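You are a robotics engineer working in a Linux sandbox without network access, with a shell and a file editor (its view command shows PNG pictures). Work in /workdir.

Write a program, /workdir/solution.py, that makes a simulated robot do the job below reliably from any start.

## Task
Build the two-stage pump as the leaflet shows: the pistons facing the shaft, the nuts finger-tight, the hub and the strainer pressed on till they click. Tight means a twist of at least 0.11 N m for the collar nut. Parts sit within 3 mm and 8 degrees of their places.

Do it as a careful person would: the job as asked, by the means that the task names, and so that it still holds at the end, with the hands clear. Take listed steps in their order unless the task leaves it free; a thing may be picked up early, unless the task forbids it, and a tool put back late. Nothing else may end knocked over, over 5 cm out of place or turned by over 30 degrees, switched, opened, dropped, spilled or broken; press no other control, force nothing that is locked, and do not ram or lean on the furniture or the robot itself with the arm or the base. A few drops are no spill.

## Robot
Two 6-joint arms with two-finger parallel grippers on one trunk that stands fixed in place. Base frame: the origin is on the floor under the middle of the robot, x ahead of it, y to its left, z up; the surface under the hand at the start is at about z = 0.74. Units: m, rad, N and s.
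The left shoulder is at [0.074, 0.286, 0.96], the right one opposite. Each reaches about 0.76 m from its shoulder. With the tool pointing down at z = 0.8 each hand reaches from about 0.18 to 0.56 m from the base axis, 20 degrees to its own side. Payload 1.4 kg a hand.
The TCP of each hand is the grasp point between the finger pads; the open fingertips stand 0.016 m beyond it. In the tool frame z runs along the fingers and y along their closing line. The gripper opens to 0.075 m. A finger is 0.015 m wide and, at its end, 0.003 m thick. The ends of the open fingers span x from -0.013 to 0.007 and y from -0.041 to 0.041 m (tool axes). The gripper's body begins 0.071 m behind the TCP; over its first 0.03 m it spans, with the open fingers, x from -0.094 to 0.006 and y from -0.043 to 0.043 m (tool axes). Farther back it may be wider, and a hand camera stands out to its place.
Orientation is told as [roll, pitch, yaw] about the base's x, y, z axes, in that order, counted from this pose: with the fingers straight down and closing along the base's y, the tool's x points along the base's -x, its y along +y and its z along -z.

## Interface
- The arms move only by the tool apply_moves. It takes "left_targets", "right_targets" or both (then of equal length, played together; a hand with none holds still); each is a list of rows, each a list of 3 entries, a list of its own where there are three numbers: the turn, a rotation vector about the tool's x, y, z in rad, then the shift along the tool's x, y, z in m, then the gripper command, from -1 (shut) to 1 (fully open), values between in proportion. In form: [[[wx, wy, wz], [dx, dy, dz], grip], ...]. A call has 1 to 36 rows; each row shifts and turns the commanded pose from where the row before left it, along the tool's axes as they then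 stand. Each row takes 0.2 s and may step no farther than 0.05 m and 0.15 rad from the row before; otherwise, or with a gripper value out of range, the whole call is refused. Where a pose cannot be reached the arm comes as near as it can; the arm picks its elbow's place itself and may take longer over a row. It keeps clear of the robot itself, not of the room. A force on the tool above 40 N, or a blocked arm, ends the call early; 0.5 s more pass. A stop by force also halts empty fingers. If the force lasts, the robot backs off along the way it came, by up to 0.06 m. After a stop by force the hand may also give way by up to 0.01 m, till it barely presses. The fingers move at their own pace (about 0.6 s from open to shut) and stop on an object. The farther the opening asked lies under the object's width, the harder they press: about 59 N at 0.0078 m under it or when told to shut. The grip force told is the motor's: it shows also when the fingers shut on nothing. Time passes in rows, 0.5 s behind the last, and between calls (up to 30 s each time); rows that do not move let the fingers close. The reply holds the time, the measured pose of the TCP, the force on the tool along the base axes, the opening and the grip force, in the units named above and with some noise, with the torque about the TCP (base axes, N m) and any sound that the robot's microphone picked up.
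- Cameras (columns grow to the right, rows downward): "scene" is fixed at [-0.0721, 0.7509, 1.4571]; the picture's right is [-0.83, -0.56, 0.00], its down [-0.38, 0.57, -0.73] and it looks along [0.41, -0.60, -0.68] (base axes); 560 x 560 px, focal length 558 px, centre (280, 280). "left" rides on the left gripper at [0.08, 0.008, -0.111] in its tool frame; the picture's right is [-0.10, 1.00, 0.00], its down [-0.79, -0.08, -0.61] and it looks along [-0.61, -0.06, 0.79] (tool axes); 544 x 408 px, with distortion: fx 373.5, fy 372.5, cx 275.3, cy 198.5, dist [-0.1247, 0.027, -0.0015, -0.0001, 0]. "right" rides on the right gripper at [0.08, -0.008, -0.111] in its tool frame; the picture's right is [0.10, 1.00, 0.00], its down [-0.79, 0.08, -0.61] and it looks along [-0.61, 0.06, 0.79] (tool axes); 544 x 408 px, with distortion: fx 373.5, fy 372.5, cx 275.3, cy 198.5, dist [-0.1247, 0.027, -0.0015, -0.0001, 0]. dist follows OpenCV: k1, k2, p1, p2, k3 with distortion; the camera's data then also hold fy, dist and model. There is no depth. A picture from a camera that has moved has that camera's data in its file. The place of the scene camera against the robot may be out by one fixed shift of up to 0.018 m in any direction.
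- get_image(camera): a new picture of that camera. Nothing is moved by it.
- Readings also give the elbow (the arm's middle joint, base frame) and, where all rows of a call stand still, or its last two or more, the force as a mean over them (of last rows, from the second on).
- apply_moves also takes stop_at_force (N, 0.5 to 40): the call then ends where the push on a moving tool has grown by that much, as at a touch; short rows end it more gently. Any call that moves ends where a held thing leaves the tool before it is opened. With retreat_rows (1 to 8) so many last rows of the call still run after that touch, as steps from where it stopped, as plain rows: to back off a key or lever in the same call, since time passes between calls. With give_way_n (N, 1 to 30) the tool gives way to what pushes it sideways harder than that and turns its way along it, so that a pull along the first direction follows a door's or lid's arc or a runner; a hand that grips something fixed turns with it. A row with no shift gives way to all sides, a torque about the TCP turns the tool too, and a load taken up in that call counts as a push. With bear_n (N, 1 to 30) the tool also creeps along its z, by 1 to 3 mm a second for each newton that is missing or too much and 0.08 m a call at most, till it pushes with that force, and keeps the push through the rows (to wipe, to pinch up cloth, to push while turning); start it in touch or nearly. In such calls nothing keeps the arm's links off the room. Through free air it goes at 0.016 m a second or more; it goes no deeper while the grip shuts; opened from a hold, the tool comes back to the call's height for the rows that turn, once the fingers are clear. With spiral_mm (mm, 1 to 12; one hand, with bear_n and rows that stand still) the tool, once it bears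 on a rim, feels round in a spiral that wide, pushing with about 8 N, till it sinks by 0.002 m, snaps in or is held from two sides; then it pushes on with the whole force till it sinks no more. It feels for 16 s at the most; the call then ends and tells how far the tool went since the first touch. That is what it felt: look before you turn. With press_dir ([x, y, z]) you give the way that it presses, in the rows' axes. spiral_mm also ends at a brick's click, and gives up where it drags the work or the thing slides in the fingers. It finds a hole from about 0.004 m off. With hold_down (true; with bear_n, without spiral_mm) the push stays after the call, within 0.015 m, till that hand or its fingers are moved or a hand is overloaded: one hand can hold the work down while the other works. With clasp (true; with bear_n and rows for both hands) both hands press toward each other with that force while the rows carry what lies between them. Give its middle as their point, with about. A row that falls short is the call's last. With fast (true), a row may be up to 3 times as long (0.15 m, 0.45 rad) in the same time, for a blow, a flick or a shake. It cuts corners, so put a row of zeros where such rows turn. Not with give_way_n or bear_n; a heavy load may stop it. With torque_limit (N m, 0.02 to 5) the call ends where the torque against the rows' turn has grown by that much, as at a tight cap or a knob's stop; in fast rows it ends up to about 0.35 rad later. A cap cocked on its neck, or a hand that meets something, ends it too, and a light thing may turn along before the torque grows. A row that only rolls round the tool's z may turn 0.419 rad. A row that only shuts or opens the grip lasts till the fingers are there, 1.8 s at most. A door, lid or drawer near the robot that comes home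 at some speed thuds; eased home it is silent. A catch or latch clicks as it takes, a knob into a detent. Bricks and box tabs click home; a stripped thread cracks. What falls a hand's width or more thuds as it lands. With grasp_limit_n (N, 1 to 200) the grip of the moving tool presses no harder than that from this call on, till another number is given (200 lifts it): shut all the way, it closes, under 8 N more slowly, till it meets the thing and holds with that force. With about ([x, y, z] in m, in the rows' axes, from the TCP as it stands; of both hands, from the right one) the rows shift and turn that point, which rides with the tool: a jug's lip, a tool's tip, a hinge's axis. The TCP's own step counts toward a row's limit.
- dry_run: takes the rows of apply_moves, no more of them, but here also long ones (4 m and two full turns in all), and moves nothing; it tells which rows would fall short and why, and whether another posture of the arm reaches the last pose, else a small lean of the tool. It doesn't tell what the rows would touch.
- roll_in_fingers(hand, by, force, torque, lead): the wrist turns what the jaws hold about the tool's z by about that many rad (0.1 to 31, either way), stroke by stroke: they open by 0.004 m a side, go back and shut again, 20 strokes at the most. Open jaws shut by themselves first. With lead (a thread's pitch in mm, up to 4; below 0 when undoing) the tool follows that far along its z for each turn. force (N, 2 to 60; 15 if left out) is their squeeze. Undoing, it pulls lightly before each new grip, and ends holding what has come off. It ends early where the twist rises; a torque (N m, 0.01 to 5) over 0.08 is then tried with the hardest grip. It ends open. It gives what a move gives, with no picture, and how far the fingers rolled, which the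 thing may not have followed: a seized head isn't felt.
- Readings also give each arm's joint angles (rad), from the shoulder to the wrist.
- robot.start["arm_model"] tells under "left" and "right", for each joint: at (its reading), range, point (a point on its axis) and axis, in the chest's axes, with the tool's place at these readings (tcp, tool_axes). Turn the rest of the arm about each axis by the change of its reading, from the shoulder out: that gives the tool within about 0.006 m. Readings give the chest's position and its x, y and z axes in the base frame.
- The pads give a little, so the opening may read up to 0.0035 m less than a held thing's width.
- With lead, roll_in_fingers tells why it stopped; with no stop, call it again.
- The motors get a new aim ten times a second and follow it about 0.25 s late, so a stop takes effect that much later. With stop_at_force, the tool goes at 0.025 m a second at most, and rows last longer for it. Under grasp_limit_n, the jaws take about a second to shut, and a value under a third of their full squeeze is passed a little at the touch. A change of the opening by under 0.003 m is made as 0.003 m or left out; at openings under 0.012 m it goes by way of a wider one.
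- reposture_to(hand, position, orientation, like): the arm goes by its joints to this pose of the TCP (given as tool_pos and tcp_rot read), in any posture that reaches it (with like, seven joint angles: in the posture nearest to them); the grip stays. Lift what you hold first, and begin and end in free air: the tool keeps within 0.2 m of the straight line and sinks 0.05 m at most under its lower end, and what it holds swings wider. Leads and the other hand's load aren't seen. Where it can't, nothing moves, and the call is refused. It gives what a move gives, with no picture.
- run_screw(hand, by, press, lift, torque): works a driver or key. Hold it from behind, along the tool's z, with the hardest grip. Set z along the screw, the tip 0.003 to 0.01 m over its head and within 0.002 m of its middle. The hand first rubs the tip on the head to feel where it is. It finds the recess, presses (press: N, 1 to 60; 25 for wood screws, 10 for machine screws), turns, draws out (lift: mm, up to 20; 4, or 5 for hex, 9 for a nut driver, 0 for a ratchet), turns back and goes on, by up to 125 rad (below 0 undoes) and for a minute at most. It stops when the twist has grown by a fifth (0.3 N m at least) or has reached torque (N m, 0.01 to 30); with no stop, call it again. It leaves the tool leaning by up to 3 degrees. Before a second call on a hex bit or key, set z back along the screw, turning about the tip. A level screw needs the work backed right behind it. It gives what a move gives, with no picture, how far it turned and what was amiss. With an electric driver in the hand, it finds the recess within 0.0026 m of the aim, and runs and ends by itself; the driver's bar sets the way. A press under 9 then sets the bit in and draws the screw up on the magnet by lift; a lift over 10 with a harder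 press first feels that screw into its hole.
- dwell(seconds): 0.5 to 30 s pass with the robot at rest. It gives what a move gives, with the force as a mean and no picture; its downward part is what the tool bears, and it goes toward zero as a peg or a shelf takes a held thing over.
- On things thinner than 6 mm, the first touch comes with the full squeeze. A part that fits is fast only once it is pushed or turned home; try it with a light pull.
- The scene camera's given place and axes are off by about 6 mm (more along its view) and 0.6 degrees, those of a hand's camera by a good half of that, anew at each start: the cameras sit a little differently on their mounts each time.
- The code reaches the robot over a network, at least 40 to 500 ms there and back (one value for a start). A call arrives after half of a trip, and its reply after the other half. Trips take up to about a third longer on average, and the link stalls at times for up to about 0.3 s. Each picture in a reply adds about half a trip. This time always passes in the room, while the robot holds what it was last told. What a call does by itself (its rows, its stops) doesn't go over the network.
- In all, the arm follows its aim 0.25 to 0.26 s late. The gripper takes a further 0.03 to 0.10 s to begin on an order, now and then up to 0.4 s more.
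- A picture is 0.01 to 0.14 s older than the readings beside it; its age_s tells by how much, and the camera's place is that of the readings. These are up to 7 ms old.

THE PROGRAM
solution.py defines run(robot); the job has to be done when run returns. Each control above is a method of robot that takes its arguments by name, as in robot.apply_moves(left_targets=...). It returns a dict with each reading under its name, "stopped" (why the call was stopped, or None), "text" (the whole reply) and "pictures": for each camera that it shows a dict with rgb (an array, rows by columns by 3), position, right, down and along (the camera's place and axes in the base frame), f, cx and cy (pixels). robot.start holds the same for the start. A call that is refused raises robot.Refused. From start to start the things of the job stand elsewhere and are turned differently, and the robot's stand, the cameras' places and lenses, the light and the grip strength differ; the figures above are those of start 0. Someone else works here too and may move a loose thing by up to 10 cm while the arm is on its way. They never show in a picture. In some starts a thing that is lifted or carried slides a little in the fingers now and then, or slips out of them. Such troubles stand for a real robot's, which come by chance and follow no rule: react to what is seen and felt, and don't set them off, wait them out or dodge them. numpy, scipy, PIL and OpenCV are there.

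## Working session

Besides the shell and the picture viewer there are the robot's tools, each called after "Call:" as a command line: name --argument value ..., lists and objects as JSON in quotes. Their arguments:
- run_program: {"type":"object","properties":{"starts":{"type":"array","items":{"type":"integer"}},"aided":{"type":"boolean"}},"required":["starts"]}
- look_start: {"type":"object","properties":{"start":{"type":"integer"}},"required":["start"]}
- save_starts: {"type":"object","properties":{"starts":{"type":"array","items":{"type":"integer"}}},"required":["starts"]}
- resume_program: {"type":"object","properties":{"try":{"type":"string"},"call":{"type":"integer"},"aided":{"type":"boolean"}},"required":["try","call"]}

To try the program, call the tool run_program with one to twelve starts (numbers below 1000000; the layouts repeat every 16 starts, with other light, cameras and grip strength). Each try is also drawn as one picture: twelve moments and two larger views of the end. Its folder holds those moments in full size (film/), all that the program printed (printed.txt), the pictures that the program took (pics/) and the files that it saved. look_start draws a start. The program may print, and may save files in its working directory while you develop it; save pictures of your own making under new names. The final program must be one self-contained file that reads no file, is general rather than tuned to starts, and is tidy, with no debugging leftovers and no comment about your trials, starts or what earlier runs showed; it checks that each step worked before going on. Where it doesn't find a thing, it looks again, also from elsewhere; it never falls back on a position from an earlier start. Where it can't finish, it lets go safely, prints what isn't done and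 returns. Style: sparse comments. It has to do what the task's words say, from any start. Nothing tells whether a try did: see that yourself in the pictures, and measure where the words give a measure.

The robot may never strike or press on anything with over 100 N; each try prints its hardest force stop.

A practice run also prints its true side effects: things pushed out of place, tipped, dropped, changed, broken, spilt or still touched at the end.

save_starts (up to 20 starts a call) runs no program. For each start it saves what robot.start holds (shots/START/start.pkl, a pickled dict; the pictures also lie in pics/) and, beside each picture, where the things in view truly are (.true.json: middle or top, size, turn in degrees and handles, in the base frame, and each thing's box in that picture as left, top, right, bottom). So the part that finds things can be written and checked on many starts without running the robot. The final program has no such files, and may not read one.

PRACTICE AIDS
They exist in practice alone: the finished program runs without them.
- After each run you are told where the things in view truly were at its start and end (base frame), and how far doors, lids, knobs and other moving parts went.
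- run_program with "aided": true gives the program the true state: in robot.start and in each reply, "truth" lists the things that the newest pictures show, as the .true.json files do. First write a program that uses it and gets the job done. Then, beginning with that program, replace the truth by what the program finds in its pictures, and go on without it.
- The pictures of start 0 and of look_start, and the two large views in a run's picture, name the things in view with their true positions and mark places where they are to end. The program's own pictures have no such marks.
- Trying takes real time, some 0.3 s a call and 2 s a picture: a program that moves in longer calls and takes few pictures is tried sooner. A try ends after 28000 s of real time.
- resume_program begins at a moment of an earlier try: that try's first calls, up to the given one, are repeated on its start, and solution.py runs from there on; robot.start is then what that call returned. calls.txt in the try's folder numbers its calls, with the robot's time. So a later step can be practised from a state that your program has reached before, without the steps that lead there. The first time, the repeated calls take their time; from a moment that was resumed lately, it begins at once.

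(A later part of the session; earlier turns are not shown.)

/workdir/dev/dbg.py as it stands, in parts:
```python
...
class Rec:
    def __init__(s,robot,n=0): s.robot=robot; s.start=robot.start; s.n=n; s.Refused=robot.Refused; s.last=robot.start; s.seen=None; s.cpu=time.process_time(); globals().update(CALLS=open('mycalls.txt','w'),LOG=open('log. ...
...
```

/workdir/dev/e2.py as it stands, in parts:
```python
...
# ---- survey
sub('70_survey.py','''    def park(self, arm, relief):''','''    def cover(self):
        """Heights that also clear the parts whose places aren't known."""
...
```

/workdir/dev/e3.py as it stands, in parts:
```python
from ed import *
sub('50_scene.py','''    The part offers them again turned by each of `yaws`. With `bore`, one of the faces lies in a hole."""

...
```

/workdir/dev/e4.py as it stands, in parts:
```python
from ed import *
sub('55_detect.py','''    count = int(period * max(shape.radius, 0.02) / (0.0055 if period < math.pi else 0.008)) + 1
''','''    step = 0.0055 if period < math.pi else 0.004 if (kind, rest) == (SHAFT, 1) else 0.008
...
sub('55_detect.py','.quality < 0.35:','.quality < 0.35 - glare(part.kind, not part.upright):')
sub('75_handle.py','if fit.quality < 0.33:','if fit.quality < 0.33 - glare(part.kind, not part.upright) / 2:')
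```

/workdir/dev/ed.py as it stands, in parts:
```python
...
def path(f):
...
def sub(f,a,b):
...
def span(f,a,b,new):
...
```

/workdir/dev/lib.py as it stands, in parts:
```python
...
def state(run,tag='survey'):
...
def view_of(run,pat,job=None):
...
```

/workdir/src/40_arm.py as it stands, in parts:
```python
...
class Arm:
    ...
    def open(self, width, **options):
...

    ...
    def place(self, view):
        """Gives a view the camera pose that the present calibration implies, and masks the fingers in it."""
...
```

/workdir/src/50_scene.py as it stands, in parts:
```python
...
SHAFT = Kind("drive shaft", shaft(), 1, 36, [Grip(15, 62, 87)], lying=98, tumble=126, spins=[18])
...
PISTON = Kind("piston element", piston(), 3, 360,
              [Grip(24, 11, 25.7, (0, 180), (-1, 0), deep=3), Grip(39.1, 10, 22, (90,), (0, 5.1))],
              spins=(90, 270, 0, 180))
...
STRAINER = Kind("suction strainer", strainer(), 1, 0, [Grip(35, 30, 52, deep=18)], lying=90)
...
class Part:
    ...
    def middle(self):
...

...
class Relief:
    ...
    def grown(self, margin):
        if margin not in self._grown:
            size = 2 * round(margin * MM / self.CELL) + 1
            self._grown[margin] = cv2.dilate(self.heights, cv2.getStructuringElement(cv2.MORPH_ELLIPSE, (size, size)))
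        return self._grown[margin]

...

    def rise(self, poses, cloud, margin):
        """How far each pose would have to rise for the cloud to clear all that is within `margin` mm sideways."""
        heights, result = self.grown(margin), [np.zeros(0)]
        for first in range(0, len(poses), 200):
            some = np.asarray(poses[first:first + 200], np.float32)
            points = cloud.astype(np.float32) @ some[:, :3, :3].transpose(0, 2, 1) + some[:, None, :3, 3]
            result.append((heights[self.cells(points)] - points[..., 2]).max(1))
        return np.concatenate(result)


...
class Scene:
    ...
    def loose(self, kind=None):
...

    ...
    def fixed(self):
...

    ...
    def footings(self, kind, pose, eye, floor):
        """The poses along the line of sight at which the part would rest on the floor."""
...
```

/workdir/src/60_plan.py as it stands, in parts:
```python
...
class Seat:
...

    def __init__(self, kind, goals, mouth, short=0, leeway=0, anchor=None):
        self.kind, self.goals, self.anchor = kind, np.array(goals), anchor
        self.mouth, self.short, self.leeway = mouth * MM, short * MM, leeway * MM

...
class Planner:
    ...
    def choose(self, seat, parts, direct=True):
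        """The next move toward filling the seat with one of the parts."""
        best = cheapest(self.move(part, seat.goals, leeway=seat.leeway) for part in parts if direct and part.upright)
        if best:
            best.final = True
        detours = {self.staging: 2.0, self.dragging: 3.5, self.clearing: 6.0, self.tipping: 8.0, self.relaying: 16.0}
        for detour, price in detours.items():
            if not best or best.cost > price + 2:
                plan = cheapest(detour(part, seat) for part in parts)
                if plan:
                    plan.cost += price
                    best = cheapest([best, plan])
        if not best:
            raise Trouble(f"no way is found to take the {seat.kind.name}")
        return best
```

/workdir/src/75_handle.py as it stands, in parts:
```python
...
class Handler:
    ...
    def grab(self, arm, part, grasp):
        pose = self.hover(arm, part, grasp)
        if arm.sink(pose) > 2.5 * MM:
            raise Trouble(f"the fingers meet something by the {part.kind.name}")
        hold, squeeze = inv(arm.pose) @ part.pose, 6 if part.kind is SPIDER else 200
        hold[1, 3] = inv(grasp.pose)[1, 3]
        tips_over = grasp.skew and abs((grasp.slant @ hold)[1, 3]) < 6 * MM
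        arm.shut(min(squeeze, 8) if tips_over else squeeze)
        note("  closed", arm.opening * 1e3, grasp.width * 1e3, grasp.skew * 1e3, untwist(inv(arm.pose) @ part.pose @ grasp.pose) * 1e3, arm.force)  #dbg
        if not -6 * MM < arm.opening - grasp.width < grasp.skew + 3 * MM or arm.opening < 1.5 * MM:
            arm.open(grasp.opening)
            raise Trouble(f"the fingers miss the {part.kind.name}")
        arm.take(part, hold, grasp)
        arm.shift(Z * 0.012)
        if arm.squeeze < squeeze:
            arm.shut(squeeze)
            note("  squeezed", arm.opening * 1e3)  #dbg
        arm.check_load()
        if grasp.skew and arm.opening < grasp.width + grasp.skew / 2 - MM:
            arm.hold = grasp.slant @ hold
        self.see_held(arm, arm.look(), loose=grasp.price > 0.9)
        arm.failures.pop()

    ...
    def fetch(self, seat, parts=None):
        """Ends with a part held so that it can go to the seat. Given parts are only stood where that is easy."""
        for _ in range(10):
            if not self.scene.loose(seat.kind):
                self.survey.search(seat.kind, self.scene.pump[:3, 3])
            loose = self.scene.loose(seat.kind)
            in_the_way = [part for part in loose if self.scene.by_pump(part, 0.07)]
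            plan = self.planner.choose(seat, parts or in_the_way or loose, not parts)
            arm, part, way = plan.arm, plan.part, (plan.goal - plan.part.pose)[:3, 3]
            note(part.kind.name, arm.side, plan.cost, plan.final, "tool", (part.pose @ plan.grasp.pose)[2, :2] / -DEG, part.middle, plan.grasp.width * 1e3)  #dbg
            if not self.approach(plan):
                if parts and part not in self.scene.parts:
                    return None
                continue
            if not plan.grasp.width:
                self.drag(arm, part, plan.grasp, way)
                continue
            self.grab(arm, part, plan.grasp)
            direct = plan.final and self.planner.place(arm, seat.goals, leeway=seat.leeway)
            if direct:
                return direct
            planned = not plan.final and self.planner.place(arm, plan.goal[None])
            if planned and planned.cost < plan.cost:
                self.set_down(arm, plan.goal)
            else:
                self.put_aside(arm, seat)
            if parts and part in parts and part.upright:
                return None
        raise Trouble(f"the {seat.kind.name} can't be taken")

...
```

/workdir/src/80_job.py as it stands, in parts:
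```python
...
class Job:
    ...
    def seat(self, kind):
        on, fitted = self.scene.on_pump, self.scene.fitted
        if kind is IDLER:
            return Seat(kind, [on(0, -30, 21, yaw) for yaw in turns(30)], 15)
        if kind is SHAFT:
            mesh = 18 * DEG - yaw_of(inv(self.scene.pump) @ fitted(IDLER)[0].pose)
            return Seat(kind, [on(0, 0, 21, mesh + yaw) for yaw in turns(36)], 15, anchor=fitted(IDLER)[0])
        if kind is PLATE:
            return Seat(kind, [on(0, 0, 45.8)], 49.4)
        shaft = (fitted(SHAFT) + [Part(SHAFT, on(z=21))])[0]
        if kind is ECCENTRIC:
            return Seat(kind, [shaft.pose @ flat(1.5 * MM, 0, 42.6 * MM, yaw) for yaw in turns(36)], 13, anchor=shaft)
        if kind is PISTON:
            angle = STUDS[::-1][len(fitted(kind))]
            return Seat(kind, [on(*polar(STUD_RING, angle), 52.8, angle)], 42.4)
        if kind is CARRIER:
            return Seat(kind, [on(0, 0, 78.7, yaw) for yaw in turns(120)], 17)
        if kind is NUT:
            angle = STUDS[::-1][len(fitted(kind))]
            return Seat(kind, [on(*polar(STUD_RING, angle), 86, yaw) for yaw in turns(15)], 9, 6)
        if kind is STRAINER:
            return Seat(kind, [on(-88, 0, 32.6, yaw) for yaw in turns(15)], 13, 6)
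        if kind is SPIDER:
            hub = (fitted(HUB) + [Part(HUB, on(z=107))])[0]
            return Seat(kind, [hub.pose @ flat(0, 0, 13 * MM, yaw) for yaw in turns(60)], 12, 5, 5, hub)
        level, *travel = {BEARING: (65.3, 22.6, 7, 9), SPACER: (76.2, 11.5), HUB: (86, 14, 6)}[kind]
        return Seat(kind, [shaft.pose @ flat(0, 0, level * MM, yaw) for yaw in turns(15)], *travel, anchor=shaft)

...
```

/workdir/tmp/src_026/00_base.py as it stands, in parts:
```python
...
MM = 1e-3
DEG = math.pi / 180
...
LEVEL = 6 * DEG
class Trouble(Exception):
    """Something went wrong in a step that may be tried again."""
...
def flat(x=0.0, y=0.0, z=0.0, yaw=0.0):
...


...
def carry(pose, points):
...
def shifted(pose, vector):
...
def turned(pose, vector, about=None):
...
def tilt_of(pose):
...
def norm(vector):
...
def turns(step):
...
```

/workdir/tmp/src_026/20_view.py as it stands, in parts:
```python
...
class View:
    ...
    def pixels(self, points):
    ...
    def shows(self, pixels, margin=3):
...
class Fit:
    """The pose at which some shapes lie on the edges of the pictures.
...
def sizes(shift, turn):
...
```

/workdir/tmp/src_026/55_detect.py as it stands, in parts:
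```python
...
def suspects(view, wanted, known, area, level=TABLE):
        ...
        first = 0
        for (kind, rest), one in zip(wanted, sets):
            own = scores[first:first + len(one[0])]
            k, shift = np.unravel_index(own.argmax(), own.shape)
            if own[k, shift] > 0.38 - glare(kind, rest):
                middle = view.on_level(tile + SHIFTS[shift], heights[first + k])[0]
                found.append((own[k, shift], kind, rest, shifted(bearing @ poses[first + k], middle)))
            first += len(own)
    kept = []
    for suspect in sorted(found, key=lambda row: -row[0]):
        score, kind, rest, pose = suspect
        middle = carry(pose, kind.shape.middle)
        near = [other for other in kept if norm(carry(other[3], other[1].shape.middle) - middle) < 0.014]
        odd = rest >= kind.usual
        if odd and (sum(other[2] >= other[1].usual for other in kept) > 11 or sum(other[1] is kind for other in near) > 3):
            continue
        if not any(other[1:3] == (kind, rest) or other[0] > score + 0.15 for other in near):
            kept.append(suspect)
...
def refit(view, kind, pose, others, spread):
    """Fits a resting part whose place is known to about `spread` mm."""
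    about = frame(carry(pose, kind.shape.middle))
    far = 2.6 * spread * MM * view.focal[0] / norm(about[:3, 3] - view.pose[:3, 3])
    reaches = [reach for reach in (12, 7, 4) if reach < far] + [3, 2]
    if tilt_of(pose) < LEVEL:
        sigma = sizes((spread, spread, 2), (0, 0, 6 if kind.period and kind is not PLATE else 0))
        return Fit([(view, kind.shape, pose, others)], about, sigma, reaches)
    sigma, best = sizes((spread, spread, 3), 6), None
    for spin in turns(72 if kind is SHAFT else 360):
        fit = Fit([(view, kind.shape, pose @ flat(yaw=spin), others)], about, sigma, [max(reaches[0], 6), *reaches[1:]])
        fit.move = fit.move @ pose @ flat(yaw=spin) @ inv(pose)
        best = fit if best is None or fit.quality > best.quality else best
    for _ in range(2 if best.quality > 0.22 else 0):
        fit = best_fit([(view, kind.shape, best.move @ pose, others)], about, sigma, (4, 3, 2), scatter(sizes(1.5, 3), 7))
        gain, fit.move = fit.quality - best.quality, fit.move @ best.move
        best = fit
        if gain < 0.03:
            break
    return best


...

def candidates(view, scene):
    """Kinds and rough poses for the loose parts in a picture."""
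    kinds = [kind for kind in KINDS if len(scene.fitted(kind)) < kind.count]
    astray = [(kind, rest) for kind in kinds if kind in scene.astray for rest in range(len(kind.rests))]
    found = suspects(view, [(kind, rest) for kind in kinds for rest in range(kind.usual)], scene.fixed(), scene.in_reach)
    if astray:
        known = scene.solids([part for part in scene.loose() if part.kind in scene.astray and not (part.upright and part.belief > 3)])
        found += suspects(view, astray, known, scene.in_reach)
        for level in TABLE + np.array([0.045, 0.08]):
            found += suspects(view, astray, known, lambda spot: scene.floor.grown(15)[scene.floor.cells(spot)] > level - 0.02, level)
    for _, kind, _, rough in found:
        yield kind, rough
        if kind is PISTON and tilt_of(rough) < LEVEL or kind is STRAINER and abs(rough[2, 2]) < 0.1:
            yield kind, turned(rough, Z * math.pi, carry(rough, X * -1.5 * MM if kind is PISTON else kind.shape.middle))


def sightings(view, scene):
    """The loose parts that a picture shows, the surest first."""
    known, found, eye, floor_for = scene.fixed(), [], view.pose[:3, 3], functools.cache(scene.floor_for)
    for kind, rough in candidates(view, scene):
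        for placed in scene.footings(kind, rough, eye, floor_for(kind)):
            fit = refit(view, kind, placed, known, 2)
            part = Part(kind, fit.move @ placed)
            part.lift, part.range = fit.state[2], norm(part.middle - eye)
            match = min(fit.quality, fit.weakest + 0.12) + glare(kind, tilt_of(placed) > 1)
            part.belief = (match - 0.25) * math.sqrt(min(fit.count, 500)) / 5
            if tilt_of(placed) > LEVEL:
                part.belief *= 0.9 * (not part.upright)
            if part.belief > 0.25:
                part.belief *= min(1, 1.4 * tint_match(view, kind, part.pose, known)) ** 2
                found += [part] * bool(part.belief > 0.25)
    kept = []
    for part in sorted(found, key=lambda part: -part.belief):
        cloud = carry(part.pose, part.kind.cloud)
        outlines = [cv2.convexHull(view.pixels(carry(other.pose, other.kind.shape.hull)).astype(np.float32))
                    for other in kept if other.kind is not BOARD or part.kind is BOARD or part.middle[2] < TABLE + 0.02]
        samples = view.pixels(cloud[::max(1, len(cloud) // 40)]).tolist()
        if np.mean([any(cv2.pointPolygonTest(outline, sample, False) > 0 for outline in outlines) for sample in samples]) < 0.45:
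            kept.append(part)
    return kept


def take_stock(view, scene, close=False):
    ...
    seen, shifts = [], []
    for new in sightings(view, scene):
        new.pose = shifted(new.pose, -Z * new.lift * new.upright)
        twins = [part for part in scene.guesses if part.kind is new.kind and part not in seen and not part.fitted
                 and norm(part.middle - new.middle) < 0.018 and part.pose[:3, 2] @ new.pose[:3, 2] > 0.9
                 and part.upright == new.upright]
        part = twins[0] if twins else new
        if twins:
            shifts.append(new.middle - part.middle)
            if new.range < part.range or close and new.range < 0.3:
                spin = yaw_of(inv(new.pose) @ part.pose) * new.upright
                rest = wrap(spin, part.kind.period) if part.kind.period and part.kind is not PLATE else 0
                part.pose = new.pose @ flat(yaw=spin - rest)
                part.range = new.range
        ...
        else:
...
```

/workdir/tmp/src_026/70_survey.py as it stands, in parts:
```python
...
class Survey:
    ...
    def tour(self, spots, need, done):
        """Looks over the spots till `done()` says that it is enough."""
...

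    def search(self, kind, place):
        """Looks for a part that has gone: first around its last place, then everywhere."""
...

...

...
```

```bash
cd /workdir/dev && cat > t43.py <<'P'
from lib import *
job=state('030_start28','1'); sc=job.scene
old=sc.loose(SHAFT)[0]; print(old.middle, tilt_of(old.pose)/DEG)
for n in (165,170,176,180,182,184,186):
    v=view_of('030_start28','%04d*stock*'%n,job); t=time.time()
    print(n,[(p.kind.name,round(p.belief,1),((p.middle-old.middle)*1e3).round(1).tolist(),round(tilt_of(p.pose)/DEG,1)) for p in sightings(v,sc) if p.kind is SHAFT],'%.1f'%(time.time()-t))
P
python t43.py
python - <<'P'
from ed import *
span('55_detect','    sigma, best = sizes((spread, spread, 3), 6), None','    for _ in range(2 if best.quality > 0.22 else 0):','''    sigma = sizes((spread, spread, 3), 6)
    rolled = [pose @ flat(yaw=spin) for spin in turns(72 if kind is SHAFT else 360)]
    fits = [Fit([(view, kind.shape, pose, others)], about, sigma, [max(reaches[0], 6), *reaches[1:]]) for pose in rolled]
    best, pose = max(zip(fits, rolled), key=lambda pair: pair[0].quality)
''')
P
cat ed.py; sed -n 100,125p ../src/55_detect.py
```

```text
[0.5  0.16 0.77] 92.44709400447081
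165 [('drive shaft', np.float64(0.8), [-0.9, -3.0, -1.2], 91.4)] 3.7
170 [] 0.9
176 [('drive shaft', np.float64(0.8), [-1.0, -1.1, -0.2], 91.3)] 1.3
180 [('drive shaft', np.float64(0.3), [-0.9, 5.5, 1.5], 98.6)] 1.2
182 [] 0.7
184 [('drive shaft', np.float64(0.7), [-0.5, -2.5, -0.2], 90.9)] 1.0
186 [] 1.2
import os
def path(f):
    f=f if f.endswith('.py') else f+'.py'
    return '/workdir/src/'+f if not f.startswith(('dev','/')) else os.path.join('/workdir',f)
def sub(f,a,b):
    f=path(f); s=open(f).read()
    if s.count(a)!=1: print('SKIPPED',f,s.count(a),a[:90]); return
    open(f,'w').write(s.replace(a,b))
def span(f,a,b,new):
    f=path(f); s=open(f).read()
    if s.count(a)!=1: print('SKIPPED',f,s.count(a),a[:90]); return
    i=s.index(a); j=s.index(b,i) if b else len(s); open(f,'w').write(s[:i]+new+s[j:])
    return kept


def tint_match(view, kind, pose, others):
    """How well the part's coloured faces show their colours; the worst face counts most."""
    shape = kind.shape
    index = shape.true_colours(carry(inv(pose), view.pose[:3, 3]), pose[2, :3])
    index = index[view.clear(carry(pose, shape.spots[index] + shape.spot_normals[index] * 1.5 * MM), others)]
    columns, rows = view.pixels(carry(pose, shape.spots[index])).T.round().astype(int)
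    shown = view.tints[shape.colours[index] - WARM, rows % view.rgb.shape[0], columns % view.rgb.shape[1]]
    patches = shape.patches[index]
    return min([(shown[patches == patch].sum() + 3) / ((patches == patch).sum() + 3) for patch in set(patches)] + [1])


def refit(view, kind, pose, others, spread):
    """Fits a resting part whose place is known to about `spread` mm."""
    about = frame(carry(pose, kind.shape.middle))
    far = 2.6 * spread * MM * view.focal[0] / norm(about[:3, 3] - view.pose[:3, 3])
    reaches = [reach for reach in (12, 7, 4) if reach < far] + [3, 2]
    if tilt_of(pose) < LEVEL:
        sigma = sizes((spread, spread, 2), (0, 0, 6 if kind.period and kind is not PLATE else 0))
        return Fit([(view, kind.shape, pose, others)], about, sigma, reaches)
    sigma = sizes((spread, spread, 3), 6)
    rolled = [pose @ flat(yaw=spin) for spin in turns(72 if kind is SHAFT else 360)]
    fits = [Fit([(view, kind.shape, pose, others)], about, sigma, [max(reaches[0], 6), *reaches[1:]]) for pose in rolled]
    best, pose = max(zip(fits, rolled), key=lambda pair: pair[0].quality)
```

```bash
cd /workdir/dev && python - <<'P'
from ed import *
sub('50_scene','''            size = 2 * round(margin * MM / self.CELL) + 1
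            self._grown[margin] = cv2.dilate(self.heights, cv2.getStructuringElement(cv2.MORPH_ELLIPSE, (size, size)))
''','''            size = 2 * round(abs(margin) * MM / self.CELL) + 1
            disc = cv2.getStructuringElement(cv2.MORPH_ELLIPSE, (size, size))
            self._grown[margin] = (cv2.dilate if margin > 0 else cv2.erode)(self.heights, disc)
''')
sub('50_scene','''    def rise(self, poses, cloud, margin):
        """How far each''','''    def bed(self, pose, cloud, ray):
        """The pose, slid a little along the ray till the cloud just touches; unchanged if there is no such place."""
        poses = np.array([shifted(pose, ray / ray[2] * height) for height in np.arange(-10, 11) * MM])
        gap = np.abs(self.rise(poses, cloud, -3))
        return poses[gap.argmin()] if gap.min() < MM else pose

    def rise(self, poses, cloud, margin):
        """How far each''')
span('55_detect','    for _, kind, _, rough in found:','            part = Part(kind, fit.move @ placed)','''    for _, kind, _, rough in found:
        roughs = [rough]
        if kind is PISTON and tilt_of(rough) < LEVEL or kind is STRAINER and abs(rough[2, 2]) < 0.1:
            roughs.append(turned(rough, Z * math.pi, carry(rough, X * -1.5 * MM if kind is PISTON else kind.shape.middle)))
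        yield from ((kind, pose) for rough in roughs for pose in scene.footings(kind, rough, eye, floor_for(kind)))
    for part in scene.loose():
        if not part.upright and norm(part.middle - eye) < 0.36 and view.shows(view.pixels(part.middle[None])).all():
            yield part.kind, part.pose


def sightings(view, scene):
    """The loose parts that a picture shows, the surest first."""
    known, found, eye, floor_for = scene.fixed(), [], view.pose[:3, 3], functools.cache(scene.floor_for)
    for kind, placed in candidates(view, scene, floor_for):
            fit = refit(view, kind, placed, known, 2)
            if tilt_of(placed) > LEVEL and fit.quality > 0.25:
                pose = fit.move @ placed
                bedded = floor_for(kind).bed(pose, kind.cloud, eye - carry(pose, kind.shape.middle))
                if norm(bedded[:3, 3] - pose[:3, 3]) > 3 * MM:
                    fit, placed = refit(view, kind, bedded, known, 2), bedded
''')
sub('55_detect','''def candidates(view, scene):
    """Kinds and rough poses for the loose parts in a picture."""
    kinds = [kind''','''def candidates(view, scene, floor_for):
    """Kinds and rough poses for the loose parts in a picture."""
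    eye, kinds = view.pose[:3, 3], [kind''')
s=open(path('55_detect')).read()
i=s.index('            fit = refit(view, kind, placed, known, 2)\n'); j=s.index('    kept = []\n    for part in sorted(found, key=lambda part: -part.belief):')
s=s[:i]+''.join(l[4:] for l in s[i:j].splitlines(True))+s[j:]
open(path('55_detect'),'w').write(s)
sub('55_detect','            shifts.append(new.middle - part.middle)\n','            shifts += [new.middle - part.middle] * bool(new.upright and new.range < 0.3)\n')
P
python t43.py; sed -n 150,200p ../src/55_detect.py; ls t2*.py t3*.py t4*.py; head -30 t20.py
```

```text
[0.5  0.16 0.77] 92.44709400447081
165 [('drive shaft', np.float64(0.8), [-0.8, -1.2, 0.2], 90.9)] 4.3
170 [('drive shaft', np.float64(0.9), [-0.7, -1.3, 0.1], 90.7)] 1.3
176 [('drive shaft', np.float64(0.8), [-1.0, 0.3, 1.0], 90.8)] 1.7
180 [('drive shaft', np.float64(0.9), [-0.9, -0.5, 0.7], 90.7)] 1.7
182 [('drive shaft', np.float64(0.8), [-1.1, -1.2, 0.2], 90.7)] 1.1
184 [('drive shaft', np.float64(0.7), [-0.5, -2.9, -0.4], 91.0)] 1.6
186 [('drive shaft', np.float64(0.8), [-0.8, -1.2, 0.3], 90.9)] 1.6
    part.pose = level @ flat(yaw=yaws[part.spins.argmax()])
    part.pose = Fit([(view, PLATE_HOLES, part.pose, others + boss)], part.pose, sizes(0, (0, 0, 2)), (3, 2)).move @ part.pose


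def candidates(view, scene, floor_for):
    """Kinds and rough poses for the loose parts in a picture."""
    eye, kinds = view.pose[:3, 3], [kind for kind in KINDS if len(scene.fitted(kind)) < kind.count]
    astray = [(kind, rest) for kind in kinds if kind in scene.astray for rest in range(len(kind.rests))]
    found = suspects(view, [(kind, rest) for kind in kinds for rest in range(kind.usual)], scene.fixed(), scene.in_reach)
    if astray:
        known = scene.solids([part for part in scene.loose() if part.kind in scene.astray and not (part.upright and part.belief > 3)])
        found += suspects(view, astray, known, scene.in_reach)
        for level in TABLE + np.array([0.045, 0.08]):
            found += suspects(view, astray, known, lambda spot: scene.floor.grown(15)[scene.floor.cells(spot)] > level - 0.02, level)
    for _, kind, _, rough in found:
        roughs = [rough]
        if kind is PISTON and tilt_of(rough) < LEVEL or kind is STRAINER and abs(rough[2, 2]) < 0.1:
            roughs.append(turned(rough, Z * math.pi, carry(rough, X * -1.5 * MM if kind is PISTON else kind.shape.middle)))
        yield from ((kind, pose) for rough in roughs for pose in scene.footings(kind, rough, eye, floor_for(kind)))
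    for part in scene.loose():
        if not part.upright and norm(part.middle - eye) < 0.36 and view.shows(view.pixels(part.middle[None])).all():
            yield part.kind, part.pose


def sightings(view, scene):
    """The loose parts that a picture shows, the surest first."""
    known, found, eye, floor_for = scene.fixed(), [], view.pose[:3, 3], functools.cache(scene.floor_for)
    for kind, placed in candidates(view, scene, floor_for):
        fit = refit(view, kind, placed, known, 2)
        if tilt_of(placed) > LEVEL and fit.quality > 0.25:
            pose = fit.move @ placed
            bedded = floor_for(kind).bed(pose, kind.cloud, eye - carry(pose, kind.shape.middle))
            if norm(bedded[:3, 3] - pose[:3, 3]) > 3 * MM:
                fit, placed = refit(view, kind, bedded, known, 2), bedded
        part = Part(kind, fit.move @ placed)
        part.lift, part.range = fit.state[2], norm(part.middle - eye)
        match = min(fit.quality, fit.weakest + 0.12) + glare(kind, tilt_of(placed) > 1)
        part.belief = (match - 0.25) * math.sqrt(min(fit.count, 500)) / 5
        if tilt_of(placed) > LEVEL:
            part.belief *= 0.9 * (not part.upright)
        if part.belief > 0.25:
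            part.belief *= min(1, 1.4 * tint_match(view, kind, part.pose, known)) ** 2
            found += [part] * bool(part.belief > 0.25)
    kept = []
    for part in sorted(found, key=lambda part: -part.belief):
        cloud = carry(part.pose, part.kind.cloud)
        outlines = [cv2.convexHull(view.pixels(carry(other.pose, other.kind.shape.hull)).astype(np.float32))
                    for other in kept if other.kind is not BOARD or part.kind is BOARD or part.middle[2] < TABLE + 0.02]
        samples = view.pixels(cloud[::max(1, len(cloud) // 40)]).tolist()
        if np.mean([any(cv2.pointPolygonTest(outline, sample, False) > 0 for outline in outlines) for sample in samples]) < 0.45:
            kept.append(part)
t2.py
t20.py
t21.py
t22.py
t23.py
t24.py
t25.py
t26.py
t27.py
t28.py
t29.py
t3.py
t30.py
t31.py
t32.py
t33.py
t34.py
t35.py
t36.py
t37.py
t38.py
t39.py
t4.py
t40.py
t41.py
t42.py
t43.py
from fake import *
import json
P=pickle.load(open('/workdir/tmp/pumps.pkl','rb'))
def setup(n):
    r=Fake(n); arms=[Arm(r,s) for s in('left','right')]; sc=Scene(); sc.pump=flat(*P[n][:2,3],TABLE); O=sc.on_pump
    T={(t['name'],tuple(t['centre'])):t for f in glob.glob(f'../shots/{n}/pics/*.true.json') for t in json.load(open(f))['things']}
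    sc.guesses=truth_parts([t for t in T.values() if t['name']!='gear board'])+[Part(BOARD,O(0,190,0))]; sc.sort_out()
    sc.patch=ConvexHull(np.vstack([carry(sc.pump,HOUSING.hull)[:,:2]]+[p.middle[:2] for p in sc.parts])).equations
    return arms,sc
if __name__=='__main__':
  for n in range(16):
    arms,sc=setup(n); pl=Planner(arms,sc)
    for p in sc.loose():
        if p.kind is BOARD: continue
        o=sc.relief([p]); c=min(min(pl.picks(a,p,o)[1],default=np.inf) for a in arms)
        if c>3.5:
            g=grasps_of(p.kind,p.pose); poses=p.pose@g; s=''
            for a in arms:
                r0=a.chain.solve(poses)[1]>0
                if r0.any():
                    lift=max(o.rise(p.pose[None],p.kind.cloud,MARGIN)[0],p.kind.height-p.kind.tip)+HEADROOM
                    r1=np.isfinite(strain(a,poses,lift)); b=o.rise(poses,BODY_SKIN,6)<-.004; f=o.rise(poses,finger_cloud(p.kind.width+2*SLACK),1.5)<-.0008
                    s+=f' {a.side} d={norm(p.middle[:2]-a.chain.shoulder[:2]):.3f} reach {r0.sum()} lift{lift*1e3:.0f} {r1.sum()} body {(r0&b).sum()} fing {(r0&f).sum()} all {(r1&b&f).sum()}'
            print(n,p.kind.name,p.middle.round(3),'rel',((p.middle-sc.pump[:3,3])*1e3).round(),'c %.1f'%c,s,flush=True)
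```

```bash
cd /workdir/dev && python - <<'P'
from ed import *
sub('60_plan','''        if not best:
            raise Trouble(f"no way is found to take the {seat.kind.name}")
        return best''','''        return best''')
sub('75_handle','''            plan = self.planner.choose(seat, parts or in_the_way or loose, not parts)
''','''            if not (plan := self.planner.choose(seat, parts or in_the_way or loose, not parts)):
                self.survey.review((parts or in_the_way or loose)[0])
                raise Trouble(f"no way is found to take the {seat.kind.name}")
''')
sub('70_survey','''    def search(self, kind, place):''','''    def review(self, part):
        """Looks afresh at a part and what is around it."""
        spots = self.spots(part.middle[:2], (0.05, 0.05))
        for other in self.scene.loose():
            other.range = np.inf
        if len(spots):
            self.tour(spots, np.full(len(spots), 1.0), lambda: False)

    def search(self, kind, place):''')
P
cd ..; ./mk dbg -r 030_start28:1 -s 2; tail -2 runs/030_start28/calls.txt | cut -c1-200
```

```text
030_start28 [' 161 STATE 1 real 165 s sim 323\n']
2787 lines
187 448.7 s apply_moves
188 450.3 s apply_moves
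```

Call:
resume_program --try "030_start28" --call 161

```text
start 28: the program ran to its end; ended at 460 s after 88 calls; force stops 0; side effects: none; picture: runs/031_start28/film.png
truly, at the start (base frame, m): drive shaft middle [0.486, 0.17, 0.771], turned -178.0 degrees; idler gear middle [0.654, -0.015, 0.761], turned -80.0 degrees; port plate middle [0.348, 0.415, 0.749], turned -23.0 degrees; eccentric bearing middle [0.394, -0.054, 0.747], turned 55.0 degrees; piston element middle [0.287, -0.397, 0.753], turned 85.0 degrees; piston element middle [0.302, -0.274, 0.753], turned -80.0 degrees; piston element middle [0.512, -0.24, 0.753], turned -139.0 degrees; bearing carrier middle [0.53, 0.399, 0.749], turned -177.0 degrees; shaft bearing middle [0.579, -0.204, 0.745], turned -141.0 degrees; bronze spacer middle [0.517, -0.302, 0.745], turned -131.0 degrees; drive spider middle [0.617, -0.351, 0.745], turned 123.0 degrees; collar nut middle [0.285, -0.057, 0.748], turned 138.0 degrees; collar nut middle [0.363, -0.283, 0.748], turned 98.0 degrees; collar nut middle [0.318, -0.135, 0.748], turned 137.0 degrees; coupling hub middle [0.458, -0.443, 0.752], turned 50.0 degrees; suction strainer middle [0.501, 0.279, 0.766], turned -10.0 degrees
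truly, at the end (base frame, m): drive shaft middle [0.5, 0.0, 0.811], turned 77.0 degrees; idler gear middle [0.5, -0.03, 0.781], turned 12.0 degrees; port plate middle [0.348, 0.415, 0.749], turned -23.0 degrees; eccentric bearing middle [0.394, -0.054, 0.747], turned 55.0 degrees; piston element middle [0.287, -0.397, 0.753], turned 85.0 degrees; bearing carrier middle [0.53, 0.399, 0.749], turned -177.0 degrees; shaft bearing middle [0.579, -0.204, 0.745], turned -141.0 degrees; bronze spacer middle [0.517, -0.302, 0.745], turned -131.0 degrees; drive spider middle [0.617, -0.351, 0.745], turned 123.0 degrees; coupling hub middle [0.458, -0.443, 0.752], turned 50.0 degrees; suction strainer middle [0.501, 0.279, 0.766], turned -10.0 degrees
Trying again: the fingers miss the drive shaft.
The pump is built.
```

```bash
cd /workdir && cut -c1-220 runs/031_start28/log.txt | head -50; python dev/vv.py 031_start28 167 -n 1 >/dev/null; ls runs/031_start28/v | head -20
```

```text
 161 drive shaft left 9.4 False tool [32.0 0.1] [0.500 0.156 0.771] 15
 165   pump 0.541 455 [0.4 -0.3 1.0 -0.6 -2.4 -0.5] [0.7 0.7 0.7 3.6 2.8 3.9]
 165   seen gear board drive shaft [-1.0 -0.9 1.0 29.3 -5.8 9.8]
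 167   part 0.465 0.446 283 [-0.0 -0.3 -0.2 -1.7 -0.3 0.3]
 174   closed 18.2 15 0 [-0.1 -0.2 -0.4 2.0 -1.2 4.7] [-1.200 0.000 -0.500]
 175 TROUBLE the fingers miss the drive shaft
 176 drive shaft left 10.1 False tool [36.8 -0.1] [0.498 0.154 0.771] 15
 178   pump 0.534 454 [-0.2 -0.9 0.9 0.1 -5.0 -0.7] [0.9 0.8 0.8 3.7 2.7 4.2]
 178   seen gear board drive shaft [3.1 0.4 -0.6 -7.6 -1.8 -14.4]
 180   part 0.421 0.385 280 [-0.1 -0.0 -0.1 -0.3 5.5 -1.3]
 189   closed 14.1 15 0 [-0.6 -0.4 -1.5 2.7 -2.0 -2.6] [-1.000 0.200 0.500]
 191   held 0.457 116 [0.4 0.0 0.0 -1.6 5.5 -3.8] wide 0.472 [0.8 0.2 0.8 4.4 1.4 -56.2]
 193   held 0.476 116 [0.2 0.0 0.3 -1.0 -1.4 -5.7] wide 0.489 [0.6 0.1 1.7 -1.1 1.7 -5.3]
 195   down 0.345
 198 drive shaft right 0.923 True tool [19.6 -0.0] [0.342 0.084 0.790] 15
 201   pump 0.588 264 [2.3 0.6 -0.8 -2.1 0.0 -3.4] [0.8 0.7 1.2 5.4 4.5 3.2]
 201   seen suction strainer drive shaft [-0.5 -3.9 0.0 -0.0 0.0 -20.7]
 203   part 0.428 0.405 370 [0.2 0.2 3.6 -0.0 0.0 1.4]
 212   closed 14.2 15 0 [1.8 0.0 0.1 -0.4 5.2 -0.5] [-0.100 0.000 -0.400]
 214   held 0.441 288 [-0.3 0.1 0.1 2.4 2.8 -0.3] wide 0.44 [-0.7 0.0 0.3 4.5 0.2 2.9]
 216   pump 0.573 430 [-0.8 0.8 1.1 -0.1 -2.0 3.0] [0.3 0.2 0.2 2.0 2.5 1.8]
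 216   held 0.429 269 [-0.7 -0.1 0.4 1.1 -1.5 3.5] wide 0.448 [-2.6 -0.1 1.8 0.8 -19.8 5.8]
 216   fitted idler gear 0.54 171 [-0.2 -0.1 0.1 3.0 -8.8 1.9] [0.3 -29.8 21.4 11.0 12.8 2098.4]
 216   align [1.5 5.3 3.9 8.3 -14.1 3.3]
 218   pump 0.553 406 [0.006 0.120 -0.237 -0.544 -1.126 0.724] [0.3 0.2 0.2 2.2 2.7 2.0]
 218   held 0.437 285 [-0.5 0.0 0.3 0.8 -3.7 1.6] wide 0.442 [-1.7 -0.0 1.2 1.0 -16.8 3.1]
 218   fitted idler gear 0.553 189 [-0.0 -0.1 0.1 -1.1 -1.9 -7.2] [0.4 -29.8 21.5 12.3 10.5 2091.1]
 218   align [0.1 0.5 0.3 -2.3 3.2 4.4]
 221   pump 0.56 410 [-0.3 0.4 -1.6 -1.5 2.1 1.1] [0.3 0.2 0.2 2.1 2.6 1.9]
 221   held 0.441 284 [-0.4 -0.0 0.3 0.2 -3.4 1.8] wide 0.448 [-1.5 -0.0 1.1 -0.4 -15.6 2.5]
 221   fitted idler gear 0.549 194 [0.0 -0.1 0.1 -2.3 -1.5 4.7] [0.4 -29.8 21.6 12.5 7.2 2095.8]
 221   align [-0.0 -0.2 -1.7 -4.5 6.7 -8.7]
 222   press 2.94 [1.1 -0.3 -2.8 0.8 -0.5 -8.3] [-3.6 -3.4 1.3] 
 223   press 3.26 [1.0 -0.1 -2.6 0.3 0.4 -8.3] [1.1 0.5 6.4] 
 224   spiral 3.1 [0.1 0.4 9.0] the right tool went since the first touch: [0.0002, 0.0004, 0.0001]
 225   press 2.99 [0.9 -0.2 -2.3 1.8 -2.1 -5.4] [-1.5 -0.7 6.7] 
 228   pump 0.568 427 [-0.2 -0.0 1.0 1.8 -2.1 0.1] [0.2 0.2 0.2 1.9 2.4 1.7]
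 228   held 0.453 213 [-0.5 -0.1 0.3 -0.1 -0.1 2.7] wide 0.461 [-1.6 -0.1 1.2 -0.5 -11.7 3.4]
 228   fitted idler gear 0.545 193 [-0.0 -0.0 0.1 -2.6 -1.6 0.7] [0.5 -29.8 21.6 12.7 3.5 2096.5]
 228   align [1.0 -0.5 2.4 9.2 -6.0 -9.6]
 232   pump 0.565 425 [0.9 -1.1 1.0 2.5 -0.6 -2.5] [0.2 0.2 0.2 1.9 2.4 1.7]
 232   held 0.451 217 [-0.3 -0.1 0.2 0.1 -2.6 -1.4] wide 0.453 [-1.3 -0.1 1.0 -0.6 -13.2 -1.7]
 232   fitted idler gear 0.555 193 [0.0 -0.0 0.1 -2.5 -0.3 -0.3] [0.5 -29.7 21.7 11.5 0.7 2096.3]
 232   align [1.5 -0.6 0.9 1.7 0.9 -3.1]
 237   pump 0.564 427 [0.5 -0.8 -0.0 1.0 -2.2 -1.8] [0.2 0.2 0.2 1.9 2.4 1.8]
 237   held 0.459 213 [-0.3 0.0 0.2 0.2 -3.5 4.1] wide 0.466 [-1.2 0.1 0.9 0.2 -13.7 6.2]
 237   fitted idler gear 0.544 195 [0.0 0.0 0.0 -1.5 0.1 -0.3] [0.5 -29.7 21.7 10.5 -0.8 2096.0]
 237   align [1.2 -0.5 2.4 -0.0 2.8 -4.2]
 242   press 2.34 [1.5 -0.2 -1.9 2.3 -4.9 0.0] [-2.3 -1.2 4.5] 
 243   home 2.11 [-0.1 0.6 10.2] 
0165_0001_pump.pkl
0165_0002_stock.pkl
0167_0003_part.pkl
0178_0004_pump.pkl
0178_0005_stock.pkl
0180_0006_part.pkl
0191_0007_held.pkl
0193_0008_held.pkl
0201_0009_pump.pkl
0201_0010_stock.pkl
0203_0011_part.pkl
0214_0012_held.pkl
0216_0013_pump.pkl
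0216_0014_held.pkl
0216_0015_fitted.pkl
0218_0016_pump.pkl
0218_0017_held.pkl
0218_0018_fitted.pkl
0221_0019_pump.pkl
0221_0020_held.pkl
```

```bash
cd /workdir/dev && python - <<'P'
from ed import *
sub('75_handle','''        if not -6 * MM < arm.opening - grasp.width < grasp.skew + 3 * MM or arm.opening < 1.5 * MM:''',
'''        if not -6 * MM < arm.opening - grasp.width < grasp.skew + (3 if part.upright else 5.5) * MM or arm.opening < 1.5 * MM:''')
sub('60_plan','def __init__(self, kind, goals, mouth, short=0, leeway=0, anchor=None):','def __init__(self, kind, goals, mouth, short=2.5, leeway=0, anchor=None):')
sub('80_job','52.8, angle)], 42.4)','52.8, angle)], 42.4, 0.3)')
P
cd ..; ./mk dbg -r 027_start15:9 -s 10
```

```text
027_start15 [' 428 STATE 9 real 934 s sim 751\n']
2787 lines
```

Call:
resume_program --try "027_start15" --call 428

```text
start 15: the program crashed; ended at 1166 s after 154 calls; force stops 0; side effects: none; picture: runs/032_start15/film.png
truly, at the start (base frame, m): drive shaft middle [0.422, -0.229, 0.753], turned -22.0 degrees; idler gear middle [0.634, 0.028, 0.761], turned -23.0 degrees; port plate middle [0.331, 0.332, 0.749], turned 59.0 degrees; eccentric bearing middle [0.387, -0.48, 0.747], turned -78.0 degrees; piston element middle [0.392, -0.324, 0.753], turned 169.0 degrees; piston element middle [0.505, -0.295, 0.753], turned 113.0 degrees; piston element middle [0.44, -0.377, 0.753], turned 146.0 degrees; bearing carrier middle [0.498, 0.297, 0.749], turned 123.0 degrees; shaft bearing middle [0.587, -0.173, 0.745], turned 146.0 degrees; bronze spacer middle [0.612, -0.298, 0.745], turned -60.0 degrees; drive spider middle [0.337, -0.156, 0.745], turned 94.0 degrees; collar nut middle [0.285, -0.086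, 0.748], turned 145.0 degrees; collar nut middle [0.303, -0.29, 0.748], turned -83.0 degrees; collar nut middle [0.548, -0.081, 0.748], turned -25.0 degrees; coupling hub middle [0.484, -0.209, 0.752], turned -34.0 degrees; suction strainer middle [0.388, 0.008, 0.776], turned 109.0 degrees
truly, at the end (base frame, m): drive shaft middle [0.45, -0.05, 0.811], turned 126.0 degrees; port plate middle [0.45, -0.05, 0.793], turned -90.0 degrees; eccentric bearing middle [0.45, -0.049, 0.809], turned -29.0 degrees; piston element middle [0.413, -0.071, 0.805], turned -150.0 degrees; piston element middle [0.45, -0.008, 0.805], turned 90.0 degrees; bearing carrier middle [0.44, -0.056, 0.828], turned 30.0 degrees; shaft bearing middle [0.587, -0.173, 0.745], turned 146.0 degrees; bronze spacer middle [0.612, -0.298, 0.745], turned -60.0 degrees; drive spider middle [0.339, -0.156, 0.745], turned 94.0 degrees; collar nut middle [0.491, -0.074, 0.834], turned -4.0 degrees; collar nut middle [0.405, -0.078, 0.838], turned -59.0 degrees; collar nut middle [0.548, -0.081, 0.748], turned -25.0 degrees; coupling hub middle [0.484, -0.209, 0.752], turned -34.0 degrees; suction strainer middle [0.388, 0.008, 0.776], turned 109.0 degrees
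Trying again: the nut isn't seen on its thread.
Traceback (most recent call last):
  File "solution.py", line 2689, in run
    job.build()
    ~~~~~~~~~^^
  File "solution.py", line 2784, in dbg_build
    self.persist(self.step,kind); save_state(self,str(self.done))
    ~~~~~~~~~~~~^^^^^^^^^^^^^^^^
  File "solution.py", line 2572, in persist
    return action(*arguments)
  File "solution.py", line 2653, in step
    self.placed = self.install(kind)
                  ~~~~~~~~~~~~^^^^^^
  File "solution.py", line 2632, in install
    plan = handler.fetch(seat)
  File "solution.py", line 2301, in fetch
    if not (plan := self.planner.choose(seat, parts or in_the_way or loose, not parts)):
                    ~~~~~~~~~~~~~~~~~~~^^^^^^^^^^^^^^^^^^^^^^^^^^^^^^^^^^^^^^^^^^^^^^^
  File "solution.py", line 1818, in choose
    plan = cheapest(detour(part, seat) for part in parts)
  File "solution.py", line 1575, in cheapest
    return min((plan for plan in plans if plan and plan.cost < np.inf), key=lambda plan: plan.cost, default=None)
  File "solution.py", line 1575, in <genexpr>
    return min((plan for plan in plans if plan and plan.cost < np.inf), key=lambda plan: plan.cost, default=None)
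                                 ^^^^^
  File "solution.py", line 1818, in <genexpr>
    plan = cheapest(detour(part, seat) for part in parts)
                    ~~~~~~^^^^^^^^^^^^
  File "solution.py", line 1786, in relaying
    cost += np.min([pose_costs(arm, part.kind, stands, righting, others).min(1) for arm in self.arms], 0)
                    ~~~~~~~~~~~~~~~~~~~~~~~~~~~~~~~~~~~~~~~~~~~~~~~~~~~~~~~~^^^
ValueError: zero-size array to reduction operation minimum which has no identity
```

```bash
cd /workdir && cut -c1-200 runs/032_start15/log.txt
```

```text
 428 collar nut right 0.37 True tool [0.000 0.000] [0.305 -0.296 0.748] 13
 430   seen drive spider collar nut [-0.2 0.6 0.0 0.0 -0.0 6.9]
 432   part 0.558 0.487 136 [0.1 1.5 -0.3 -0.0 -0.0 8.0]
 437   closed 12 13 0 [-0.6 -0.5 0.3 1.8 -0.0 -6.4] [-1.3 -0.6 3.3]
 439   held 0.439 83.5 [-0.0 0.1 0.0 0.1 -2.1 -0.1] wide 0.456 [0.0 0.0 0.0 -0.3 -34.6 0.9]
 441   pump 0.56 872 [1.4 -1.0 0.5 -3.9 8.8 -0.4] [0.2 0.2 0.2 2.3 1.9 2.1]
 441   held 0.502 83.8 [-0.2 0.1 0.1 0.3 0.3 -4.2] wide 0.497 [-0.1 0.1 0.0 0.1 -19.4 -13.1]
 441   align [-1.9 0.0 -2.6 -3.3 12.2 -5.8]
 448   pump 0.566 829 [-0.1 0.5 1.0 0.5 1.5 1.9] [0.2 0.2 0.2 2.2 1.9 2.1]
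 448   held 0.519 83.8 [-0.1 -0.0 0.1 0.2 -0.1 -3.7] wide 0.505 [-0.2 -0.0 0.4 0.7 -11.2 -10.0]
 448   align [-0.9 0.2 0.9 -1.9 3.1 7.8]
 453   press 5.28 [1.2 0.8 -4.6 7.4 2.8 -3.1] [0.1 0.1 6.5] 
 457 spanner right 0.236 180 pitch 6.98
 459   pump 0.558 802 [0.1 1.1 0.8 -1.6 5.0 5.8] [0.2 0.2 0.2 2.3 2.2 2.4]
 459   fitted collar nut 0.123 134 [-0.0 0.0 -1.9 -0.0 0.0 -178.6] [-40.7 -23.5 89.3 -0.0 0.0 877.2]
 459   askew 0.249 [-1.1 2.5 8.2]
 459 TROUBLE the nut isn't seen on its thread
 461   pump 0.543 847 [-0.0 0.7 0.6 -3.2 4.1 4.9] [0.2 0.2 0.2 2.3 2.0 2.3]
 461   fitted collar nut 0.121 134 [-0.0 0.0 -1.3 -0.0 -0.0 -185.0] [-40.8 -23.5 89.8 -0.0 -0.0 870.8]
 461   askew 0.231 [-1.1 2.3 8.0]
 463   pump 0.559 1.18e+03 [1.6 -1.4 1.3 -1.3 10.0 0.5] [0.3 0.3 0.3 2.1 2.2 1.8]
 463   fitted collar nut 0.263 140 [0.0 0.1 -2.7 -0.0 0.0 -155.6] [-40.8 -23.4 88.5 -0.0 0.0 900.2]
 463   askew 0.389 [-3.8 1.4 5.9]
 465   pump 0.549 1.01e+03 [1.2 0.7 1.3 1.1 7.2 6.7] [0.3 0.3 0.3 2.8 2.2 2.3]
 465   fitted collar nut 0.15 140 [-0.1 0.2 -0.6 -0.0 -0.0 -455.4] [-40.9 -23.5 90.6 -0.0 -0.0 600.4]
 465   askew 0.382 [-3.5 1.0 7.3]
 467   pump 0.565 1.08e+03 [1.2 -0.2 1.1 3.6 11.4 -3.6] [0.3 0.2 0.3 1.8 2.4 2.0]
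 467   fitted collar nut 0.174 115 [-0.0 0.1 -5.6 -0.0 -0.0 73.5] [-40.8 -23.5 85.6 -0.0 -0.0 1129.3]
 467   askew 0.324 [-2.1 1.3 7.3]
 467 SEARCH collar nut [0.413 -0.079 0.839]
 467 views 4 0 0
 469   pump 0.554 1.06e+03 [2.0 -0.3 2.5 5.2 7.0 -3.2] [0.4 0.4 0.4 2.0 2.8 2.1]
 471   pump 0.521 1.17e+03 [0.7 0.2 3.6 1.9 6.9 0.3] [0.5 0.5 0.7 2.2 3.7 2.4]
 473   pump 0.546 967 [-0.1 0.6 1.4 -2.1 4.1 2.6] [0.5 0.5 0.4 2.5 3.3 2.2]
 476   pump 0.424 758 [0.0 -0.3 0.4 -0.5 -4.1 0.3] [0.6 0.8 0.8 3.2 3.9 2.9]
 476 views 6 0.0184 0.0278
 478   pump 0.502 585 [1.7 1.0 1.0 9.5 1.2 -0.6] [0.3 0.4 0.5 2.4 2.8 2.7]
 480   pump 0.484 1.04e+03 [1.8 1.1 3.1 0.4 14.3 6.0] [0.4 0.4 0.4 2.2 2.9 2.2]
 482   pump 0.532 531 [-1.8 -0.4 0.4 4.1 -0.2 4.7] [1.0 1.1 1.2 4.3 6.4 3.9]
 486   pump 0.512 723 [0.6 0.4 1.2 -5.8 1.8 3.5] [0.9 0.7 0.8 4.3 3.5 3.3]
 488   pump 0.574 983 [0.5 0.7 0.6 0.9 4.5 6.7] [0.6 0.5 0.4 3.0 3.5 2.6]
 490   pump 0.584 1.06e+03 [0.5 1.2 0.1 -3.8 2.4 0.8] [0.3 0.3 0.3 2.1 2.0 2.1]
 490 views 22 0.0577 0.108
 510   pump 0.581 384 [-1.0 0.5 3.4 8.8 8.3 10.3] [0.6 1.3 0.7 6.9 2.9 4.3]
 512   pump 0.471 658 [0.4 0.0 1.9 -0.4 7.3 -6.1] [0.8 1.0 0.9 6.5 3.4 3.7]
 514   pump 0.481 1e+03 [0.9 -0.0 2.6 1.0 9.0 -2.0] [0.4 0.4 0.4 2.3 2.7 2.2]
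 516   pump 0.486 457 [-1.6 -0.3 -0.5 0.2 -3.3 -0.3] [1.2 1.1 1.4 4.2 6.5 3.7]
 518   pump 0.464 835 [-2.2 -1.5 1.5 9.3 -6.9 1.7] [0.5 0.8 0.6 3.1 3.8 3.4]
 520   pump 0.588 191 [-0.9 0.0 -1.9 1.2 -4.9 -0.6] [2.0 2.2 2.1 7.0 8.6 7.1]
 535   pump 0.449 435 [-2.2 1.0 0.8 -0.5 -10.3 5.2] [1.8 1.3 1.6 6.8 7.2 5.6]
 537   pump 0.561 659 [1.1 -0.7 0.8 -1.6 5.6 -1.6] [0.3 0.2 0.3 2.4 2.4 2.7]
 537 views 22 0.0452 0.0953
 554   pump 0.546 304 [2.0 -0.0 -2.7 -10.1 5.7 -6.4] [0.9 1.4 1.2 7.3 5.1 5.1]
 562   pump 0.489 1.09e+03 [-0.2 -1.1 1.4 4.9 -2.3 6.1] [0.6 0.6 0.7 2.1 3.6 2.5]
 571   pump 0.449 292 [-0.4 1.0 -0.8 -2.6 -7.8 7.4] [2.2 1.7 2.2 8.1 8.4 6.4]
 577   pump 0.613 331 [1.3 -0.9 1.6 -2.6 3.6 -2.1] [1.2 1.4 0.7 7.6 5.3 5.2]
 581   pump 0.534 1.15e+03 [0.4 1.4 1.7 -0.5 9.2 2.8] [0.3 0.2 0.3 2.0 2.4 2.2]
```

```bash
cd /workdir && grep -A1 -E "^(449|45[0-9]) " runs/032_start15/mycalls.txt | cut -c1-280; python dev/vv.py 032_start15 439 441:held 448:held 448:pump 459:fitted 461:fitted 463:fitted 465:fitted 467:fitted -n 3 -c -r 60
```

```text
449 apply_moves right rows 1 {} cpu 0.23 wall 1.13 sim 1.3 | [0.4094, -0.0746, 0.86] [1.7, 2.5, -0.5] [-0.01, 0.02, -0.03] op 0.012 |  
      lead [-1.3 2.1 1.1 -2.1 7.2 -9.0]
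450 apply_moves right rows 1 {} cpu 0.01 wall 0.69 sim 0.9 | [0.4087, -0.0736, 0.8598] [0.6, 0.8, -0.8] [0.01, -0.04, -0.01] op 0.012 |  
      lead [-0.8 1.4 1.9 -4.5 6.5 -10.9]
451 apply_moves right rows 1 {} cpu 0.01 wall 0.95 sim 0.9 | [0.4094, -0.0739, 0.8608] [2.8, 1.9, -0.2] [-0.02, -0.01, 0.01] op 0.012 |  
      lead [-1.3 1.4 1.5 -1.2 5.9 -12.1]
452 apply_moves right rows 1 {} cpu 0.00 wall 0.73 sim 0.8 | [0.4078, -0.0751, 0.8596] [3.1, 1.8, 0.8] [0.03, 0.02, 0.01] op 0.012 |  
      lead [0.1 2.5 2.6 3.0 2.3 -13.3]
453 apply_moves right rows 7 {'bear_n': 6, 'press_dir': [-0.00198, -0.00715, 0.99997]} cpu 0.01 wall 2.01 sim 2.2 | [0.4079, -0.0748, 0.8529] [0.1, 0.1, 6.5] [0.07, -0.01, 0.03] op 0.012 |  
      lead [-0.5 2.7 -2.1 5.1 9.4 -15.0]
454 apply_moves right rows 8 {'torque_limit': 0.22} cpu 0.04 wall 2.48 sim 2.3 | [0.4083, -0.0758, 0.8549] [-3.1, -1.9, 4.1] [-0.01, -0.05, 0.0] op 0.012 |  
      lead [2.4 3.7 -2.3 7.8 -4.2 -20.7]
455 apply_moves right rows 1 {} cpu 0.00 wall 1.10 sim 0.9 | [0.4083, -0.0764, 0.8554] [2.9, 2.0, 7.0] [-0.02, -0.01, -0.02] op 0.012 |  
      lead [-0.0 0.6 -0.1 -5.3 5.1 -7.0]
456 apply_moves right rows 1 {} cpu 0.00 wall 1.13 sim 1.0 | [0.4071, -0.0771, 0.8535] [1.2, -0.2, 0.3] [0.02, 0.04, -0.02] op 0.0199 |  
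      lead [1.2 1.3 1.8 -3.8 2.5 -9.3]
457 apply_moves right rows 1 {} cpu 0.01 wall 0.40 sim 0.9 | [0.408, -0.076, 0.8692] [-0.5, 0.5, -0.5] [0.01, -0.02, -0.05] op 0.0199 |  
      lead [0.4 0.1 4.8 -4.4 3.4 -11.5]
458 apply_moves right rows 16 {} cpu 0.12 wall 1.89 sim 4.0 | [0.4087, -0.0785, 0.8699] [0.1, 1.3, -0.3] [-0.02, 0.03, -0.02] op 0.0228 |  
      lead [-0.2 3.8 0.2 5.5 10.9 -4.4]
459 get_image  rows 0 {'camera': 'right'} cpu 0.00 wall 0.74 sim 0.0 | None None None op None |  
460 apply_moves right rows 8 {} cpu 0.55 wall 1.44 sim 3.1 | [0.4093, -0.0775, 0.8693] [0.7, 0.1, 1.1] [-0.04, -0.01, 0.0] op 0.0749 |  
18
```

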